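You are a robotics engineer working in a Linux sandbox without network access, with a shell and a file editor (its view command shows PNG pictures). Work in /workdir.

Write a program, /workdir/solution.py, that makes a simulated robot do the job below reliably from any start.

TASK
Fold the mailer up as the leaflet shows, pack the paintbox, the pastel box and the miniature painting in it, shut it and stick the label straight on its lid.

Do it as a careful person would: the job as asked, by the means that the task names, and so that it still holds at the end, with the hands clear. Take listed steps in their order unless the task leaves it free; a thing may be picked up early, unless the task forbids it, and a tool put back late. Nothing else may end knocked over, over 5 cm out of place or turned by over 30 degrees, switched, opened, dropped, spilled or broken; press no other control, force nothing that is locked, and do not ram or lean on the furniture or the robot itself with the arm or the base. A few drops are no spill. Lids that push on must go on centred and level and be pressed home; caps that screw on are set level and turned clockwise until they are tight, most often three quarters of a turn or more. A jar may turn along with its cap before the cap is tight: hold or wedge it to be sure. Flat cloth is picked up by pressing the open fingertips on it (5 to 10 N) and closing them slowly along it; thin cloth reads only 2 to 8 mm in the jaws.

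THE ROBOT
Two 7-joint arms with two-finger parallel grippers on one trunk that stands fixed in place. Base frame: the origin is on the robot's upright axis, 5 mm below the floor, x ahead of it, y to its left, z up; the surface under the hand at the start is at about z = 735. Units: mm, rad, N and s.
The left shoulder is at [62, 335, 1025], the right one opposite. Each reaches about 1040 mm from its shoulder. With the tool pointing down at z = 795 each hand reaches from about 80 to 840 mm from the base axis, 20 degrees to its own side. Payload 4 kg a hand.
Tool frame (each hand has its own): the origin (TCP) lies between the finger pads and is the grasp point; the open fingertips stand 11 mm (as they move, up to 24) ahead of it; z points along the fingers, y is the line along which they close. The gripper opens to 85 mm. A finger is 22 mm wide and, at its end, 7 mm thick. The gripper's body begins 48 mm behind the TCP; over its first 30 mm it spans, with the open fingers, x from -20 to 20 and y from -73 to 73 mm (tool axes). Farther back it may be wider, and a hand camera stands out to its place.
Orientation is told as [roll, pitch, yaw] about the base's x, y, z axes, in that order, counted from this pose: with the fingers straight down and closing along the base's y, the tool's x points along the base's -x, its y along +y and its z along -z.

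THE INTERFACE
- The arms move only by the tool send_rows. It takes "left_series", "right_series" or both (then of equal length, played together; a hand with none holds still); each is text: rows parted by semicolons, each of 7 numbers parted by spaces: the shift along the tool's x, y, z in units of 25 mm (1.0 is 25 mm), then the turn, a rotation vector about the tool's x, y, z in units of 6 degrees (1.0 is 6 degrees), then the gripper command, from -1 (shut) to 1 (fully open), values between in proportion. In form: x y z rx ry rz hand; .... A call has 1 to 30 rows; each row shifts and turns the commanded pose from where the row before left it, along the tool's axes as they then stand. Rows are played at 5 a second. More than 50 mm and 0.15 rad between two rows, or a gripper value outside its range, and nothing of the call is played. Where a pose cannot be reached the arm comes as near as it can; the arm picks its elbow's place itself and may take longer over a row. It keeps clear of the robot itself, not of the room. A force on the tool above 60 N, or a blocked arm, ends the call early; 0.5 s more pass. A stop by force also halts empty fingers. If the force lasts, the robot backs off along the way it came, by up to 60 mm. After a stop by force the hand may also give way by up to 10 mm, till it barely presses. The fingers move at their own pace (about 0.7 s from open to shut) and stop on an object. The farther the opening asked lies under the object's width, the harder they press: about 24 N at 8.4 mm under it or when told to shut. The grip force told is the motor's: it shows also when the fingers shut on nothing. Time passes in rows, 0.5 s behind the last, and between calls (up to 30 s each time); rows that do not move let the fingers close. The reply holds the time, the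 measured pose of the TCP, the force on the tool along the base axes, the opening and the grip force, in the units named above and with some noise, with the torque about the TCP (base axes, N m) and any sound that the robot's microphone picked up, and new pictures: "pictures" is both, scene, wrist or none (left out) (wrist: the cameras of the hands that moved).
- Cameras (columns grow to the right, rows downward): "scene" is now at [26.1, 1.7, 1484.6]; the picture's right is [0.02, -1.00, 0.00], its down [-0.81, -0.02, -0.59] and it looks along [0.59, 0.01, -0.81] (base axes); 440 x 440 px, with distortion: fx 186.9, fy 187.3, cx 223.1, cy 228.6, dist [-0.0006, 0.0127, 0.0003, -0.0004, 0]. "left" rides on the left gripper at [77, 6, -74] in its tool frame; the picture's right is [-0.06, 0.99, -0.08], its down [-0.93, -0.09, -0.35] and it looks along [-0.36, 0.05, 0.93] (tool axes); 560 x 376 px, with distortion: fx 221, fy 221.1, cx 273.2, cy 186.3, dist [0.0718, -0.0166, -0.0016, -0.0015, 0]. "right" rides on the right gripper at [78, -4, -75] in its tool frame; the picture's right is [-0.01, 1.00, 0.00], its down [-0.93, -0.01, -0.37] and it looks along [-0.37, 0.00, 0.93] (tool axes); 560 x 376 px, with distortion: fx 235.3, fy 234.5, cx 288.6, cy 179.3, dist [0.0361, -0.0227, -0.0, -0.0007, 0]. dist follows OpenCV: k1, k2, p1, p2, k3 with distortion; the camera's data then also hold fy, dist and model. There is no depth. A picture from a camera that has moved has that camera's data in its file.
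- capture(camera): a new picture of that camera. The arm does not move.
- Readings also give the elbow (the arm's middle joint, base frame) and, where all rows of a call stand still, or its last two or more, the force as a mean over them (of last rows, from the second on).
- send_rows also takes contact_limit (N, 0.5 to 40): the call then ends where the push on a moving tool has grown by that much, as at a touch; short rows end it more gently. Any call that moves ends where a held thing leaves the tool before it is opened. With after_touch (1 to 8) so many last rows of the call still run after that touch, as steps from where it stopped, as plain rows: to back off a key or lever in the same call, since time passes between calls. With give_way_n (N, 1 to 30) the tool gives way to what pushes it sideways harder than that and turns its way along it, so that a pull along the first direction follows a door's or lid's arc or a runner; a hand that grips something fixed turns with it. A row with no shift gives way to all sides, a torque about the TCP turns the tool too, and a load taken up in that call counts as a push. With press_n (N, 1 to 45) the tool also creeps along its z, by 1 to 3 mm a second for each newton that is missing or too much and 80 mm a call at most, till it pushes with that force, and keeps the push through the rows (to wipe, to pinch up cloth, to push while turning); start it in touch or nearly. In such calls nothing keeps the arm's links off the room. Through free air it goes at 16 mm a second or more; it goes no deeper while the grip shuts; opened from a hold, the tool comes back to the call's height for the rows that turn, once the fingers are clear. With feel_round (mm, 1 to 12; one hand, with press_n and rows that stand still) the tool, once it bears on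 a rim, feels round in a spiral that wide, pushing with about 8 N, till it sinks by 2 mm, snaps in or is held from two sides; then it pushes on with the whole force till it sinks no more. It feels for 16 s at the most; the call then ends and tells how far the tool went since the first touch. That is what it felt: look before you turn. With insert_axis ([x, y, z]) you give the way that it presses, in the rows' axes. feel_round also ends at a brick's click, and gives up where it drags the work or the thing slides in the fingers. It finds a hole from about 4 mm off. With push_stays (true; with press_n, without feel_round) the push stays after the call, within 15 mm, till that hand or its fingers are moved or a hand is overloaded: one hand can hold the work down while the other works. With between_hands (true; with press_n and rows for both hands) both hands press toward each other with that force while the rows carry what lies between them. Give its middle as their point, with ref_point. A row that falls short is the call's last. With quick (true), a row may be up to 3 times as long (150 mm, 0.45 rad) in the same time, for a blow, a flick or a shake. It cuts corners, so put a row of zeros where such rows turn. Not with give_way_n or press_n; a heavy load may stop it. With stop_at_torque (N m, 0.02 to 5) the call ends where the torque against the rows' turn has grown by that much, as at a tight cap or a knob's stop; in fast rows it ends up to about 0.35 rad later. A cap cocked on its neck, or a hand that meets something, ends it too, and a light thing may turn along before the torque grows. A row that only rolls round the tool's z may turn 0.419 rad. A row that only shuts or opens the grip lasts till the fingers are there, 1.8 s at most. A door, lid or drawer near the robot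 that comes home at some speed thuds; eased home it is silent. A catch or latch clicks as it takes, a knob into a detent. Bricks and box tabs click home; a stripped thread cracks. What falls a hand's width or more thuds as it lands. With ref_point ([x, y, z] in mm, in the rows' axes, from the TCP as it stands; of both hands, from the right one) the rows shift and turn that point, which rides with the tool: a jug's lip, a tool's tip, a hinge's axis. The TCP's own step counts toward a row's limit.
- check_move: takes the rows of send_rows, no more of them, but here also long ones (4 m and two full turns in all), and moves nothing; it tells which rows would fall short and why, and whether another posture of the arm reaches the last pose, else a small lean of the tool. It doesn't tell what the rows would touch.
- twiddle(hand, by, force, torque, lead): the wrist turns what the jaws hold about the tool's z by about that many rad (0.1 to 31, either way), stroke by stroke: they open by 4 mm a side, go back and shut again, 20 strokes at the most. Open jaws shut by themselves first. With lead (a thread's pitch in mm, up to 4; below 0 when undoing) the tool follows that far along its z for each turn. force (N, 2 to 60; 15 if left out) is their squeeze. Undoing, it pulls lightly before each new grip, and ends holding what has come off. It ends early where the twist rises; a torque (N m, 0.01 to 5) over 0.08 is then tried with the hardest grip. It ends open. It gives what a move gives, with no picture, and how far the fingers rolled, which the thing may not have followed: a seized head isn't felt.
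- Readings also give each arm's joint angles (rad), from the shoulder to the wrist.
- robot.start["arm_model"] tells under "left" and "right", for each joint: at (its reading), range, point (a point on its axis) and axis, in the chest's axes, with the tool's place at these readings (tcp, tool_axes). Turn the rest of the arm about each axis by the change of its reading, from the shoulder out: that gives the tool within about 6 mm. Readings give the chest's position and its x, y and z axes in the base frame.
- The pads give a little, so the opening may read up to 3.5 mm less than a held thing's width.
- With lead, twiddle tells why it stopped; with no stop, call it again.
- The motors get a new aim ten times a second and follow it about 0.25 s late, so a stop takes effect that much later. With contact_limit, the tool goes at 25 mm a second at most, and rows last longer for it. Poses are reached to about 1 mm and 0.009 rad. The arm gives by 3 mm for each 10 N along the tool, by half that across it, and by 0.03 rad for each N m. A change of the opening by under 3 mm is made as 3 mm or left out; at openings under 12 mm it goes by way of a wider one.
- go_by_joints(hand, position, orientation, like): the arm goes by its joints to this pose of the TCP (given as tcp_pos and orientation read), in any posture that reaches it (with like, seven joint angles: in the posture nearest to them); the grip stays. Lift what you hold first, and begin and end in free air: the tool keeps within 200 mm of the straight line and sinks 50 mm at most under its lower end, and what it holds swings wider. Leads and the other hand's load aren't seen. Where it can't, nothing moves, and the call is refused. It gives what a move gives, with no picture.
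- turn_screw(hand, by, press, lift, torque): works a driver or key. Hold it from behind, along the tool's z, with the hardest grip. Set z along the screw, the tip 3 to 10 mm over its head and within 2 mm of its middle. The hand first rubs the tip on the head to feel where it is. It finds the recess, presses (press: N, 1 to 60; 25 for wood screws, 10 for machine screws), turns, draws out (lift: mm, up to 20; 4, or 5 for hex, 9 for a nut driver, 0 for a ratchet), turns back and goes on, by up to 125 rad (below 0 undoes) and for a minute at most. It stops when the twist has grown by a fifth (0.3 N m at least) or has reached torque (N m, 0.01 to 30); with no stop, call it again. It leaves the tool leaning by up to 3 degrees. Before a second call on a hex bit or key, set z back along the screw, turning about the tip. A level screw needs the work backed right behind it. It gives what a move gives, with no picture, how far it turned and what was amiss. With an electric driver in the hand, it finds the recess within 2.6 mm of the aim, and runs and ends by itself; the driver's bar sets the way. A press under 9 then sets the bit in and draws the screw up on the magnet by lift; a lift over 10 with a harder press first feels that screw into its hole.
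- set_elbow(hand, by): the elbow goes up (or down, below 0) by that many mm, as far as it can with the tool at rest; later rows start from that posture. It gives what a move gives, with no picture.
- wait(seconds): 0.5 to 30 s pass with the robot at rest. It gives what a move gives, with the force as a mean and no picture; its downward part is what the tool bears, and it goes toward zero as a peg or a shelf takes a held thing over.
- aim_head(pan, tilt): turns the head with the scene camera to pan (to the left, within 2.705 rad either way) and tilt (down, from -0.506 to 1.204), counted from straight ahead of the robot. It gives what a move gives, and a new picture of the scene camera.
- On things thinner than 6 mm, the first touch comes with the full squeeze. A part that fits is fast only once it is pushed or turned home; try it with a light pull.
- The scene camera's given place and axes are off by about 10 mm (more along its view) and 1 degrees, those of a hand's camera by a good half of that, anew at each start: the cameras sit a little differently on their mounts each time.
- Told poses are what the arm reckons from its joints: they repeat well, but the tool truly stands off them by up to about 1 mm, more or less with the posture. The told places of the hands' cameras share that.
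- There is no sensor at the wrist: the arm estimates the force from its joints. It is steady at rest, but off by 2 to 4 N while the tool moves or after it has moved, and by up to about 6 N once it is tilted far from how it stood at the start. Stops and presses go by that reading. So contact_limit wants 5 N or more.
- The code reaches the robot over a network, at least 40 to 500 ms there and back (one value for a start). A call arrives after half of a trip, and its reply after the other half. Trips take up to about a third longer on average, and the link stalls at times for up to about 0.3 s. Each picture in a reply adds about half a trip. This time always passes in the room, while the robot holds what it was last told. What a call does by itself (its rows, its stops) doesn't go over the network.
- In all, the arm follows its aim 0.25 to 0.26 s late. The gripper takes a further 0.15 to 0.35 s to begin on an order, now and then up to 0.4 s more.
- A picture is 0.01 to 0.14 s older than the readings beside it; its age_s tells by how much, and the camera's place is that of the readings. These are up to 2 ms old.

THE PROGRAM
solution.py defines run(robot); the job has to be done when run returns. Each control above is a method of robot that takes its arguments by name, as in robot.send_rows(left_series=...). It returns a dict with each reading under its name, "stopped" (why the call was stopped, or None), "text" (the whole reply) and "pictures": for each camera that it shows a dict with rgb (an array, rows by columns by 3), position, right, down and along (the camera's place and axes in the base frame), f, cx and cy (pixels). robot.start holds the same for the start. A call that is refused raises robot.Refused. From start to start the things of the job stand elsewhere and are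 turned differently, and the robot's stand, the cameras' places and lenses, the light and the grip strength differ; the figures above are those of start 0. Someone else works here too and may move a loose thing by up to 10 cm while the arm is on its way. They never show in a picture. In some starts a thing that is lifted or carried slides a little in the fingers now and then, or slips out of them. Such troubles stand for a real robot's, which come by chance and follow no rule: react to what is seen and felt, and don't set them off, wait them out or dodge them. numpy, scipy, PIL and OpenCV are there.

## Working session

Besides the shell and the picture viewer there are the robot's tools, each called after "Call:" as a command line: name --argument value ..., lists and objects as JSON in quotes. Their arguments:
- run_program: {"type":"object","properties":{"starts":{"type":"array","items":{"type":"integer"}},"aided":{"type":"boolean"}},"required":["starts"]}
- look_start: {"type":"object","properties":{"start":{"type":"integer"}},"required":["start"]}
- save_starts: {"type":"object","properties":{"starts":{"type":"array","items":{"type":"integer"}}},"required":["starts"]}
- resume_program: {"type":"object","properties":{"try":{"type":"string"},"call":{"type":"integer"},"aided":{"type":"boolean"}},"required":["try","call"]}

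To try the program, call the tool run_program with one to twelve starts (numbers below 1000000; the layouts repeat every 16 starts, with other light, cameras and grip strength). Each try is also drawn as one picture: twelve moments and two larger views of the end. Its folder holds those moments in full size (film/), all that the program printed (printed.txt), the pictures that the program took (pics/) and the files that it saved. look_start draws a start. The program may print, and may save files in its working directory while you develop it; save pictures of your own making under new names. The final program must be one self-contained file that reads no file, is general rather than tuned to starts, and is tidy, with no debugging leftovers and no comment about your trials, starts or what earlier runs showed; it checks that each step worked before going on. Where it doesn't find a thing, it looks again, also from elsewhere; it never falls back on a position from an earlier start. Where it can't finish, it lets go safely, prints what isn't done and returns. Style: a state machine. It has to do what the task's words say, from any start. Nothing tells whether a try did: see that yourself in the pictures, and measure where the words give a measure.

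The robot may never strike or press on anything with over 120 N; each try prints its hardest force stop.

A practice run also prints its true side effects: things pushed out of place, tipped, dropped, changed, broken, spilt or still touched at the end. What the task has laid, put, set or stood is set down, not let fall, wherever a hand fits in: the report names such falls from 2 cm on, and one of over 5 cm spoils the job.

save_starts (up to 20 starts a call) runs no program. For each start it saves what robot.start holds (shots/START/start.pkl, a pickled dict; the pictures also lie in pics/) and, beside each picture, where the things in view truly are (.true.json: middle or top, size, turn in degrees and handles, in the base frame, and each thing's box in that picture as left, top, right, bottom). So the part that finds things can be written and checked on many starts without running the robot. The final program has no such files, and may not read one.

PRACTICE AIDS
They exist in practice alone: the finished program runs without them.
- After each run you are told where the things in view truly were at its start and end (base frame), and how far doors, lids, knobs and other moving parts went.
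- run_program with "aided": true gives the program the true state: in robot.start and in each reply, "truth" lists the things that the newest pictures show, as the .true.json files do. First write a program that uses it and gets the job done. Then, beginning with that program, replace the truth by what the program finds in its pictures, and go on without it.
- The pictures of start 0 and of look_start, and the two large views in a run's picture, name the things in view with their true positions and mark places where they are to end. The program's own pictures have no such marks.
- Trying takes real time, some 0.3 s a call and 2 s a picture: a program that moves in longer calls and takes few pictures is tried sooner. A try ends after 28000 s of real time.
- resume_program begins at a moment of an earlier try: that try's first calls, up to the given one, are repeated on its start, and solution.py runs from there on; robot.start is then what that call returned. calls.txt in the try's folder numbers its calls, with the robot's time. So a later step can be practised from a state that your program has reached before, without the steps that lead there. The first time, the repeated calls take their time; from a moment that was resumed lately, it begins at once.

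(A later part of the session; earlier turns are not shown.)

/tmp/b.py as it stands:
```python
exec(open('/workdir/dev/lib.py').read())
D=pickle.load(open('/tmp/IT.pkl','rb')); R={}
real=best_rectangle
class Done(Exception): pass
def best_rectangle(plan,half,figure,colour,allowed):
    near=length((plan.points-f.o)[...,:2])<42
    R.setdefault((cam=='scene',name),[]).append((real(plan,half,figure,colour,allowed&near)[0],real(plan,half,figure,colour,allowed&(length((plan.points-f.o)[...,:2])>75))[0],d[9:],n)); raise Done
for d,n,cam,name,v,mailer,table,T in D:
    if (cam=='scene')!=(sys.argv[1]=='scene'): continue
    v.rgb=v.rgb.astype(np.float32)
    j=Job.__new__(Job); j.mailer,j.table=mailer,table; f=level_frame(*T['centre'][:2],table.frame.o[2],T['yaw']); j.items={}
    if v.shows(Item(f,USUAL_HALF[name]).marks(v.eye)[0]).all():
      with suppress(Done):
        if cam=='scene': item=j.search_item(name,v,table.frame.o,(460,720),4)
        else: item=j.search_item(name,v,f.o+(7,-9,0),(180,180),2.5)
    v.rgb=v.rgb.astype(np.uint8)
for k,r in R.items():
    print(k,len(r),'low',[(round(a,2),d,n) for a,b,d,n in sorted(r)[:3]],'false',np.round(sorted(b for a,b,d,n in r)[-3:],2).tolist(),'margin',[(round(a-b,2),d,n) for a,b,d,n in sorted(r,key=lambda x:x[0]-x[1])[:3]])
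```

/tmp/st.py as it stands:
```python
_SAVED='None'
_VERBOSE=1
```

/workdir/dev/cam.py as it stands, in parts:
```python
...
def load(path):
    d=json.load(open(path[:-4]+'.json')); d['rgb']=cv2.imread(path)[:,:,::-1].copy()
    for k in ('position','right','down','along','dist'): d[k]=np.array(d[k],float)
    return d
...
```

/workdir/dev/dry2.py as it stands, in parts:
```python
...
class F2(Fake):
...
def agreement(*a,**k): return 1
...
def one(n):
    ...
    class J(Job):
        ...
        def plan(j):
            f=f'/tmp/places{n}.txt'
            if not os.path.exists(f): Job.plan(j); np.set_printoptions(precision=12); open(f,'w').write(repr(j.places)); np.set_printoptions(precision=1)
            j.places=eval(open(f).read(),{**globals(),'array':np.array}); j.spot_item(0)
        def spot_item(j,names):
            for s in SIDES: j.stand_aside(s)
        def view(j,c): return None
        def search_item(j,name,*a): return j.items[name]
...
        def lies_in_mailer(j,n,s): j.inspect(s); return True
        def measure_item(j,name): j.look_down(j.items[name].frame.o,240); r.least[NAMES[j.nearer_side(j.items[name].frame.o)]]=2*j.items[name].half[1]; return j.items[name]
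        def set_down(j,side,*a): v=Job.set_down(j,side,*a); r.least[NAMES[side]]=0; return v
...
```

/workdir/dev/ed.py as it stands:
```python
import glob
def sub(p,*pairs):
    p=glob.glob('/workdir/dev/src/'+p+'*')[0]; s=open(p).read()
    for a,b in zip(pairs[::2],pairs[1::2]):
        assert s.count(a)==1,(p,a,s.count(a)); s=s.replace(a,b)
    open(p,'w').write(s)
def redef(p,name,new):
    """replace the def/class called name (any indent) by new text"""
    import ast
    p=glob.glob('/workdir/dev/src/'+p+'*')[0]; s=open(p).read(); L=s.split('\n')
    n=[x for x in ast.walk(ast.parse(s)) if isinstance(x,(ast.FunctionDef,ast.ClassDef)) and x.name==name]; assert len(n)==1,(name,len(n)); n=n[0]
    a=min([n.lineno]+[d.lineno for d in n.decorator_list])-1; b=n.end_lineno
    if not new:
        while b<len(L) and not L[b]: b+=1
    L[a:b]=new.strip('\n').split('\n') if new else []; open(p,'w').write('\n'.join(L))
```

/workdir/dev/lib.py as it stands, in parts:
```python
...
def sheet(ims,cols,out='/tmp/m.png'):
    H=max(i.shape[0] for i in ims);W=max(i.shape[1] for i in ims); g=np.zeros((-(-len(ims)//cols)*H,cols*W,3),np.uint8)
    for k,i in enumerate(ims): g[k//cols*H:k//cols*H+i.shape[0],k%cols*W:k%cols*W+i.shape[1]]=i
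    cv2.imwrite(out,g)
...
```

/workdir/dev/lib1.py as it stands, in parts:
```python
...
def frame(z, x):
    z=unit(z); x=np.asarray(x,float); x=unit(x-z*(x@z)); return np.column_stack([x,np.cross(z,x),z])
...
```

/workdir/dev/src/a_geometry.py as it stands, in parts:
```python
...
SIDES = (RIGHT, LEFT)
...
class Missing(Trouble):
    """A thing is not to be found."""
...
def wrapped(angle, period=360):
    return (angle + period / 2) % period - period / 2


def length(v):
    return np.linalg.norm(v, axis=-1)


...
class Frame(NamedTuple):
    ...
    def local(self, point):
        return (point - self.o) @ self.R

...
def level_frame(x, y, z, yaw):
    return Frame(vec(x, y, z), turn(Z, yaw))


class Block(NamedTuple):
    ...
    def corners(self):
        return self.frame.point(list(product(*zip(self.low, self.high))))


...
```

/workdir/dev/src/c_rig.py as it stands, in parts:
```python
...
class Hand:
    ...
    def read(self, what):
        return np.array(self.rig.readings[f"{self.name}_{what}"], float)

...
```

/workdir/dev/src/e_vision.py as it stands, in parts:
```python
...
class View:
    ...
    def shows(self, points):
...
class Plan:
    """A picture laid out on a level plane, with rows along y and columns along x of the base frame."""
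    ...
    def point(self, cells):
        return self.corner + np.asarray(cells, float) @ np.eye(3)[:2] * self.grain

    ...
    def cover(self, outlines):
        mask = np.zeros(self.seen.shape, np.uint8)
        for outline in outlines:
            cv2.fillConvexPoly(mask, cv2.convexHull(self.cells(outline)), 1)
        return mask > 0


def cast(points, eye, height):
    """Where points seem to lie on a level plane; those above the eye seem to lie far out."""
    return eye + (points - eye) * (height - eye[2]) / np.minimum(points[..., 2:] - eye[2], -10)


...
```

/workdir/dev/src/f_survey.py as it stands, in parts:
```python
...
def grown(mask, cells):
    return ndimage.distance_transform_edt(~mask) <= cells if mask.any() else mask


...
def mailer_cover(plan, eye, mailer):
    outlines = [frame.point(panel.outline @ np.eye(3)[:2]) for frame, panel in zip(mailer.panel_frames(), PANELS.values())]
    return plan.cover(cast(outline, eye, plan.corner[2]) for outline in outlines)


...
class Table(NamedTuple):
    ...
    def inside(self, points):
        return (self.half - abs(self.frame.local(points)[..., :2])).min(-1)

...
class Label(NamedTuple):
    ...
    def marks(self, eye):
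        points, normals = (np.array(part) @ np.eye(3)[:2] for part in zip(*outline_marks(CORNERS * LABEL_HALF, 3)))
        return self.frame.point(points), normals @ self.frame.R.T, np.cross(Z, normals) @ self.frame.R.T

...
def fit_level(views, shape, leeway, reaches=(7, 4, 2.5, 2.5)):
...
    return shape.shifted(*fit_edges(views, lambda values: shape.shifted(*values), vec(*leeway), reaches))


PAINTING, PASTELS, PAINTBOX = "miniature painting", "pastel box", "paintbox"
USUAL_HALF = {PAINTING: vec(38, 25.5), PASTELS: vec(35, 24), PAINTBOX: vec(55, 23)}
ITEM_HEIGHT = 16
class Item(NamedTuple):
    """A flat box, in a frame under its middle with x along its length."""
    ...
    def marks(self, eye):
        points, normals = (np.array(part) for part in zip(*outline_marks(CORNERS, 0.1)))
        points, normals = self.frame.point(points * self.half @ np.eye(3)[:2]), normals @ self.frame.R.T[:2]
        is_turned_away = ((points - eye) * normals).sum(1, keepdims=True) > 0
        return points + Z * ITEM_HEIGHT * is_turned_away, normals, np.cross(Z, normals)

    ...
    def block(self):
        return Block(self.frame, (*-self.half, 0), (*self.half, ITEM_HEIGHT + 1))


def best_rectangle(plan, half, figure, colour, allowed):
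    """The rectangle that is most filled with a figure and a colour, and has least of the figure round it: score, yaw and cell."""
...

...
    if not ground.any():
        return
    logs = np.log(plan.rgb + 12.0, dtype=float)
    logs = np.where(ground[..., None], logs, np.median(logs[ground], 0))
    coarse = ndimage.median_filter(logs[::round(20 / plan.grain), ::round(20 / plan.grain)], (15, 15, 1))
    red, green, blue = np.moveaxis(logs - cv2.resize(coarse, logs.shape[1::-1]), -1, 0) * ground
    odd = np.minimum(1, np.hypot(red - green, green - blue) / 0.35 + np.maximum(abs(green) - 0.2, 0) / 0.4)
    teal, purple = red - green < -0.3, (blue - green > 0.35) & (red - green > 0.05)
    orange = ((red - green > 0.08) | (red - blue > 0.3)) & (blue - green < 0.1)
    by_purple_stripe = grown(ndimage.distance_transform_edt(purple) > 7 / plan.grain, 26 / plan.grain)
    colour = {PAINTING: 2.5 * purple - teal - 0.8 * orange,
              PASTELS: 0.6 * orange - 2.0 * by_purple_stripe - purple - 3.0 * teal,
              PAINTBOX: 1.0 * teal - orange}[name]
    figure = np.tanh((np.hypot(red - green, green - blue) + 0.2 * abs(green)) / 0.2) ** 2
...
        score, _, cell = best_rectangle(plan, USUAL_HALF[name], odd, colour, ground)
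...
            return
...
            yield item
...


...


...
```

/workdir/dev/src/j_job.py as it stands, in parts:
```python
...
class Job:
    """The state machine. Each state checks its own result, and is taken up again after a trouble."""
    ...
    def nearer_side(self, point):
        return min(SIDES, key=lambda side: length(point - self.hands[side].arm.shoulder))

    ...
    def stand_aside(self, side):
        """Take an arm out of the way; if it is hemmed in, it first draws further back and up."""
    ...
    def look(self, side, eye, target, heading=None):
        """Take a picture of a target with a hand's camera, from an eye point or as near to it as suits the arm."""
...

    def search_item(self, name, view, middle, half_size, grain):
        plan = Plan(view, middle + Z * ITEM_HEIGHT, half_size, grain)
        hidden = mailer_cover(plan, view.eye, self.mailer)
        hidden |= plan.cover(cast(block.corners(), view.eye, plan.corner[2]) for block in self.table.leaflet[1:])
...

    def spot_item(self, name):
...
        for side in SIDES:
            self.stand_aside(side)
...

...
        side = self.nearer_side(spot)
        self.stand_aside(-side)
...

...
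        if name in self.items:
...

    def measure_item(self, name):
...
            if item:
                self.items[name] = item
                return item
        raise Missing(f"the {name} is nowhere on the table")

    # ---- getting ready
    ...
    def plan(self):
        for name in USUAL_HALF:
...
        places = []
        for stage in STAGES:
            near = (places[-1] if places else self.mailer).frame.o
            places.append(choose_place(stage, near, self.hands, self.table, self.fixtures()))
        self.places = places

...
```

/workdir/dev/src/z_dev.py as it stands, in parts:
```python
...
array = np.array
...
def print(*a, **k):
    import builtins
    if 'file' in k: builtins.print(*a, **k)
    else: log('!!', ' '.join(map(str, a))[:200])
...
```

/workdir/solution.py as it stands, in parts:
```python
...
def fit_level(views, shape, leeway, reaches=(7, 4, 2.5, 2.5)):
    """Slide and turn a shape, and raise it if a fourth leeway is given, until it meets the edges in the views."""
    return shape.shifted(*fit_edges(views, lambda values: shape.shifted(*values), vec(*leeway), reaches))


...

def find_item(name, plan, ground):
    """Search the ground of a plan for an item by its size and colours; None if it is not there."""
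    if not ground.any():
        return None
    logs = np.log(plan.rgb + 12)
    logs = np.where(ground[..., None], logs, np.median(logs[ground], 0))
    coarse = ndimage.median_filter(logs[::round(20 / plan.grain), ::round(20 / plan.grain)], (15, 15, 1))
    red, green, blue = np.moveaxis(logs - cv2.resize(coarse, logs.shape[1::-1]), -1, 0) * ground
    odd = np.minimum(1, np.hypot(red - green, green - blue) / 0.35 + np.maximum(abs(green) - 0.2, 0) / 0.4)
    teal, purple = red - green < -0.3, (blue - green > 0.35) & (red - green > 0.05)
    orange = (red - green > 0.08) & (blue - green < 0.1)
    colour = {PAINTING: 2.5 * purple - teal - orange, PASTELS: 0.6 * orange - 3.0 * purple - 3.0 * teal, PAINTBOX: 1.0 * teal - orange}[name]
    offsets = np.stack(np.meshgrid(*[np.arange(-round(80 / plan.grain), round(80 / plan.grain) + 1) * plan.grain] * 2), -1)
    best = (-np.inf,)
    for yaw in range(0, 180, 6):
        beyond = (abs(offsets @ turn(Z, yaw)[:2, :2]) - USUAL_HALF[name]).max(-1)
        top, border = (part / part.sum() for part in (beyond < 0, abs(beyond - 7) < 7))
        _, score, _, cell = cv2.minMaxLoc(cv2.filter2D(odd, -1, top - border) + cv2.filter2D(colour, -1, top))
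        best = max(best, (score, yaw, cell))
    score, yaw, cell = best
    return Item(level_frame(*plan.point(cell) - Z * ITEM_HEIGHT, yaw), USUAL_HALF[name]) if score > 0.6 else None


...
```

```bash
cd /workdir && cat > /tmp/e.py <<'E'
exec(open('/workdir/dev/ed.py').read())
sub('f','''def find_item(name, plan, ground):
    """Search the ground of a plan for an item by its size and colours, and place it by its outline; None if it is not there."""
    if not ground.any():
        return None
''','''def likely_items(name, plan, ground):
    """What looks like an item on the ground of a plan, best first: found by size and colours, and placed by its outline."""
    if not ground.any():
        return
''','''    score, _, cell = best_rectangle(plan, USUAL_HALF[name], odd, colour, ground)
    if score < 0.6:
        return None
    figure = np.tanh((np.hypot(red - green, green - blue) + 0.2 * abs(green)) / 0.2) ** 2
    _, yaw, cell = best_rectangle(plan, USUAL_HALF[name], figure, 0 * colour, length(plan.points - plan.point(cell)) < 38)
    return Item(level_frame(*plan.point(cell) - Z * ITEM_HEIGHT, yaw), USUAL_HALF[name])
''','''    figure = np.tanh((np.hypot(red - green, green - blue) + 0.2 * abs(green)) / 0.2) ** 2
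    for _ in range(4):
        score, _, cell = best_rectangle(plan, USUAL_HALF[name], odd, colour, ground)
        if score < 0.4:
            return
        near = length(plan.points - plan.point(cell)) < 38
        _, yaw, cell = best_rectangle(plan, USUAL_HALF[name], figure, 0 * colour, near)
        item = Item(level_frame(*plan.point(cell) - Z * ITEM_HEIGHT, yaw), USUAL_HALF[name])
        top = (abs(item.frame.local(plan.points)[..., :2]) < item.half).all(-1)
        if colour[top].mean() > 0.05:
            yield item
        ground = ground & ~near & ~top


def fit_item(view, guess):
    """An item as it meets the edges in a close view, or None if they are not the edges of such a thing."""
    item = fit_level([view], guess, (8, 8, 5, 4, 3), (14, 7, 4))
    return item if agreement([view], item, tolerance=2) > 0.42 and abs(item.half / guess.half - 1).max() < 0.18 else None
''','"""Slide and turn a shape, and raise it if a fourth leeway is given, until it meets the edges in the views."""','"""Slide and turn a shape, and raise or resize it if more leeways are given, until it meets the edges in the views."""')
redef('j','search_item','''    def search_item(self, name, view, middle, half_size, grain):
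        plan = Plan(view, middle + Z * ITEM_HEIGHT, half_size, grain)
        hidden = mailer_cover(plan, view.eye, self.mailer)
        hidden |= plan.cover(cast(block.corners(), view.eye, plan.corner[2]) for block in self.table.leaflet[1:])
        return likely_items(name, plan, plan.seen & (self.table.inside(plan.points) > 0) & ~grown(hidden, 1))
''')
redef('j','spot_item','''    def spot_item(self, name):
        """What looks like an item to the head camera, best first."""
        for side in SIDES:
            self.stand_aside(side)
        return self.search_item(name, self.view("scene"), self.table.frame.o, (460, 720), 4)
''')
redef('j','look_down','''    def make_out_item(self, name, spot, height=240):
        """Look down on a spot with a hand, and return the item if it is in view."""
        side = self.nearer_side(spot)
        self.stand_aside(-side)
        view = self.look(side, spot + Z * height, spot)
        guesses = self.search_item(name, view, spot, (0.75 * height, 0.75 * height), 2.5)
        return next(filter(None, (fit_item(view, guess) for guess in guesses)), None)

    def sightings(self, name):
        """Look for an item where it was, then where the head camera sees the like of it, then all over the table."""
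        if name in self.items:
            yield self.make_out_item(name, self.items[name].frame.o)
        for guess in self.spot_item(name):
            self.items[name] = guess
            yield self.make_out_item(name, guess.frame.o)
        for y, x in product((400, 130, -130, -400), (-180, 20)):
            yield self.make_out_item(name, self.table.frame.point((x, y, 0)), 330)
''')
redef('j','measure_item','''    def measure_item(self, name):
        """Find an item, and measure it from right above."""
        for item in filter(None, self.sightings(name)):
            if name not in self.items or length(item.frame.o - self.items[name].frame.o) > 45:
                item = self.make_out_item(name, item.frame.o)
            if item:
                self.items[name] = item
                return item
        raise Missing(f"the {name} is nowhere on the table")
''')
sub('j','''        for name in USUAL_HALF:
            self.spot_item(name)
''','''        for name in USUAL_HALF:
            self.items[name] = next(self.spot_item(name), None) or self.measure_item(name)
''')
E
python3 /tmp/e.py; cat > dev/titems.py <<'E'
exec(open('/workdir/dev/lib.py').read())
D=pickle.load(open('/tmp/IT.pkl','rb')); E=[]
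for d,n,cam,name,v,mailer,table,T in D:
    if (cam=='scene')!=(sys.argv[1]=='scene'): continue
    v.rgb=v.rgb.astype(np.float32); v.smooth=cv2.GaussianBlur(v.rgb,(0,0),0.6)
    j=Job.__new__(Job); j.mailer,j.table=mailer,table; f=level_frame(*T['centre'][:2],table.frame.o[2],T['yaw'])
    if cam=='scene': items=[next(j.search_item(name,v,table.frame.o,(460,720),4),None)]
    else: items=list(filter(None,(fit_item(v,g) for g in j.search_item(name,v,f.o+(7,-9,0),(180,180),2.5)))) or [None]
    for o in items[1:]:
        if length(o.frame.o-f.o)>10: print(d,n,name,'also',f.local(o.frame.o),o.half*2,round(agreement([v],o,tolerance=2),2))
    vis=v.shows(Item(f,USUAL_HALF[name]).marks(v.eye)[0]).mean().round(2)
    v.rgb=v.rgb.astype(np.uint8); v.smooth=None; item=items[0]
    if not item: print(d,n,cam,name,'NONE',vis); continue
    e=np.r_[f.local(item.frame.o)[:2],wrapped(item.frame.yaw-f.yaw,180),item.half*2-T['size'][:2]]; E.append(e)
    if (length(e[:2])>32 if cam=='scene' else (abs(e)>(7,4,5,14,6)).any()): print(d,n,cam,name,e,vis)
print(len(E),np.percentile(abs(np.array(E)),[50,95],axis=0).ravel())
E
(python3 dev/titems.py scene > /tmp/o1 &  python3 dev/titems.py hand; wait; cat /tmp/o1); grep -n "spot_item\|measure_item\|look_down\|inspect" dev/dry2.py
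```

```text
060_start60 99 paintbox also [11.5  0.6  0. ] [93.9 49.7] 0.73
060_start64 72 left pastel box NONE 1.0
060_start70 725 left pastel box NONE 0.48
060_start71 107 pastel box also [  72.4 -206.     0. ] [71.7 44.8] 0.48
060_start71 129 paintbox also [20.5  0.6  0. ] [108.4  46.4] 0.42
065_start72 81 paintbox also [11.2  0.6  0. ] [92.1 47.2] 0.73
065_start73 84 paintbox also [10.7  0.7  0. ] [93.9 48.6] 0.82
065_start81 701 left paintbox NONE 0.5
065_start83 62 miniature painting also [16.3  9.7  0. ] [74.6 49.9] 0.42
066_start88 97 paintbox also [-19.7  -0.1   0. ] [109.1  47.2] 0.46
066_start88 666 left paintbox NONE 0.12
066_start88 794 paintbox also [-20.8   0.3   0. ] [112.   47.5] 0.45
066_start90 627 miniature painting also [ 17.  -11.6   0. ] [74.8 48.1] 0.43
066_start91 137 paintbox also [21.1  0.2  0. ] [109.   43.6] 0.42
066_start91 757 paintbox also [21.3  0.3  0. ] [107.7  44. ] 0.43
066_start93 104 paintbox also [11.8  0.1  0. ] [91.  48.9] 0.7
066_start93 104 paintbox also [-20.2  -0.1   0. ] [109.   47.2] 0.47
066_start93 704 paintbox also [11.1 -0.2  0. ] [92.8 49.1] 0.76
066_start96 687 paintbox also [14.7  0.3  0. ] [94.6 49.3] 0.73
067_start105 92 miniature painting also [26.9 -0.8  0. ] [73.2 54.4] 0.54
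067_start105 150 miniature painting also [ 16.9 -11.1   0. ] [74.5 47.1] 0.42
067_start108 708 paintbox also [12.1  0.5  0. ] [92.7 48.7] 0.72
067_start108 708 paintbox also [-20.2   0.6   0. ] [109.8  48.2] 0.43
067_start109 101 paintbox also [-19.6   0.5   0. ] [109.3  47.1] 0.48
067_start109 682 paintbox also [13.7 -0.7  0. ] [97.6 48.9] 0.47
067_start111 661 miniature painting also [12.5 -9.4  0. ] [74.  56.3] 0.43
067_start113 86 left paintbox NONE 0.44
217 [0.4 0.5 0.3 0.9 0.7 1.8 1.7 0.6 2.3 2. ]
155 [ 6.2  3.9  4.   4.   2.  21.5 12.1 89.   8.   3. ]
42:            j.places=eval(open(f).read(),{**globals(),'array':np.array}); j.spot_item(0)
43:        def spot_item(j,names):
47:        def inspect(j,side,creases=(),doubts=()): return j.mailer_views(side)
48:        def lies_in_mailer(j,n,s): j.inspect(s); return True
49:        def measure_item(j,name): j.look_down(j.items[name].frame.o,240); r.least[NAMES[j.nearer_side(j.items[name].frame.o)]]=2*j.items[name].half[1]; return j.items[name]
```

```bash
cd /workdir && sed -i 's/ground = ground \& ~near \& ~top/ground = ground \& ~near \& ~grown(top, 15 \/ plan.grain)/; s/tolerance=2) > 0.42/tolerance=2) > 0.5/' dev/src/f_survey.py && cat > /tmp/a.py <<'E'
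exec(open('/workdir/dev/lib.py').read())
D=pickle.load(open('/tmp/IT.pkl','rb')); ims=[]
want=[('060_start64',72,PASTELS),('065_start77',80,PASTELS),('066_start98',80,PASTELS)]
real=best_rectangle
def best_rectangle(plan,half,fig,col,al):
    r=real(plan,half,fig,col,al); G.append((plan,fig,col)); print(np.round(r[0],2),r[1:],end=' '); return r
for d,n,cam,name,v,mailer,table,T in D:
    if (d,n,name) not in want: continue
    v.rgb=v.rgb.astype(np.float32); v.smooth=cv2.GaussianBlur(v.rgb,(0,0),0.6); G=[]
    j=Job.__new__(Job); j.mailer,j.table=mailer,table; f=level_frame(*T['centre'][:2],table.frame.o[2],T['yaw'])
    for g in j.search_item(name,v,f.o+(7,-9,0),(180,180),2.5):
        item=fit_level([v],g,(8,8,5,4,3),(14,7,4)); print('->',f.local(item.frame.o),item.half*2,T['size'],round(agreement([v],item,tolerance=2),2))
    print()
    for a in (G[0][0].rgb[...,::-1],G[0][1]*255,G[0][2]*127+128,G[1][1]*255):
        a=np.clip(a,0,255).astype(np.uint8)[45:105,40:100]; ims.append(cv2.resize(a if a.ndim==3 else np.dstack([a]*3),None,fx=3,fy=3,interpolation=0))
sheet(ims,4)
E
python3 /tmp/a.py
```

```text
0.62 (18, (69, 76)) 0.6 (18, (69, 76)) 0.2 (18, (50, 70)) 
0.65 (162, (68, 76)) 0.5 (162, (69, 76)) -> [ 1.6 -0.   0. ] [65.5 45.7] [65.0, 45.0, 16.0] 0.86
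0.38 (90, (143, 141)) 
0.79 (54, (68, 76)) 0.52 (48, (68, 76)) -> [ 0.5 -2.1  0. ] [69.3 50.5] [70.0, 48.0, 17.0] 0.83
0.48 (138, (3, 92)) 0.48 (0, (0, 93)) 0.48 (90, (25, 19)) 0.48 (90, (25, 19)) 0.41 (90, (13, 73)) 0.4 (90, (13, 73)) 
```

View /tmp/m.png

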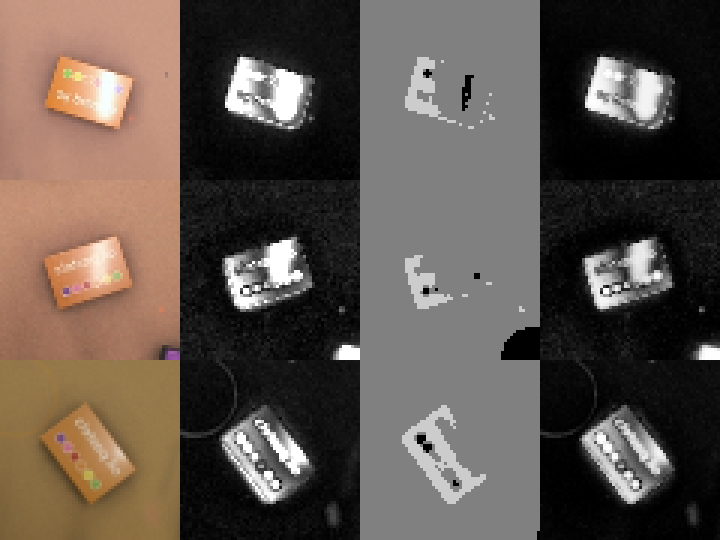

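```bash
cd /workdir && cat > /tmp/e.py <<'E'
exec(open('/workdir/dev/ed.py').read())
sub('f','teal, purple = red - green < -0.3, (','teal, purple = (red - green < -0.3) & (red < -0.1), (','PASTELS: 0.6 * orange -','PASTELS: 0.15 + 0.6 * orange -')
E
python3 /tmp/e.py; (python3 dev/titems.py scene > /tmp/o1 &  python3 dev/titems.py hand; wait; cat /tmp/o1);  python3 /tmp/b.py scene > /tmp/o1 & python3 /tmp/b.py hand; wait; cat /tmp/o1; sed -n 36,56p dev/dry2.py
```

```text
060_start64 94 paintbox also [-13.2   0.    0. ] [94.7 49. ] 0.75
060_start70 725 left pastel box NONE 0.48
060_start71 107 pastel box also [  72.4 -206.     0. ] [71.7 44.8] 0.48
065_start81 701 left paintbox NONE 0.5
066_start102 112 paintbox also [27.3 -0.3  0. ] [109.2  48.1] 0.58
066_start102 821 paintbox also [11.1 -0.2  0. ] [94.5 48.9] 0.76
066_start102 821 paintbox also [-12.   -0.2   0. ] [94.1 48.9] 0.76
066_start88 666 left paintbox NONE 0.12
067_start105 92 miniature painting also [26.9 -0.8  0. ] [73.2 54.4] 0.55
067_start113 86 left paintbox NONE 0.44
218 [0.4 0.5 0.3 0.9 0.7 1.8 1.7 0.6 2.3 2. ]
155 [ 6.2  3.9  4.   4.   2.  21.5 12.1 89.   8.   3. ]
            else: f=T['label feeder']; j.label=Label(level_frame(*f['centre'][:2],z+75,f['yaw'])).shifted(0,-36,0)
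            j.items={k:Item(level_frame(*T[k]['centre'][:2],z,T[k]['yaw']),np.array(T[k]['size'][:2])/2) for k in USUAL_HALF}
        def calibrate(j): pass
        def plan(j):
            f=f'/tmp/places{n}.txt'
            if not os.path.exists(f): Job.plan(j); np.set_printoptions(precision=12); open(f,'w').write(repr(j.places)); np.set_printoptions(precision=1)
            j.places=eval(open(f).read(),{**globals(),'array':np.array}); j.spot_item(0)
        def spot_item(j,names):
            for s in SIDES: j.stand_aside(s)
        def view(j,c): return None
        def search_item(j,name,*a): return j.items[name]
        def inspect(j,side,creases=(),doubts=()): return j.mailer_views(side)
        def lies_in_mailer(j,n,s): j.inspect(s); return True
        def measure_item(j,name): j.look_down(j.items[name].frame.o,240); r.least[NAMES[j.nearer_side(j.items[name].frame.o)]]=2*j.items[name].half[1]; return j.items[name]
        def set_down(j,side,*a): v=Job.set_down(j,side,*a); r.least[NAMES[side]]=0; return v
        def roll_side(j,s): r.least[NAMES[s]]=9; r.click=1; Job.roll_side(j,s); r.click=0
        def hold(j,s,*a):
            r.least[NAMES[s]]=9; r.keep=1; Job.hold(j,s,*a); r.keep=0
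        def withdraw(j,s):
            if s in j.holds and not getattr(r,'keep',0) and not r.click: r.least[NAMES[s]]=0
            Job.withdraw(j,s)
```

```bash
cd /workdir && ls && wc -l dev/src/* && cat dev/mk.sh && cat dev/s.sh
```

```text
dev
pics
runs
shots
solution.py
start0
t1.py
t2.py
t3.py
t4.py
t5.py
t6.py
   188 dev/src/a_geometry.py
   171 dev/src/b_arm.py
   233 dev/src/c_rig.py
   158 dev/src/d_mailer.py
   164 dev/src/e_vision.py
   278 dev/src/f_survey.py
   237 dev/src/g_moves.py
   150 dev/src/h_plan.py
   826 dev/src/j_job.py
    83 dev/src/z_dev.py
  2488 total
#!/bin/bash
# mk.sh [try call] < extra code;  V=1 for a log of every call
cd /workdir
if [ -n "$1" ]; then echo "_SAVED=r'''$(grep -h "^{'n': $2," runs/$1*/data.txt runs/$1*/shots.txt | head -1)'''" > /tmp/st.py; else echo "_SAVED='None'" > /tmp/st.py; fi
echo "_VERBOSE=${V:-1}" >> /tmp/st.py
cat dev/src/[a-z]_*.py /tmp/st.py - > solution.py; python3 -c "import ast;ast.parse(open('solution.py').read())"
#!/bin/bash
# s.sh NNN : troubles and ends of all starts of a run
for d in /workdir/runs/$1_*; do echo "## ${d##*/}"; grep -v '^    \.' $d/log.txt | awk '/^==/{s=$2" "$3} /^!!|refused|Error/{print s": "$0} /^end/{print s" | "$0}' | sed 's/!! Trouble while[^:]*://' | cut -c1-${W:-150} | uniq; done
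```

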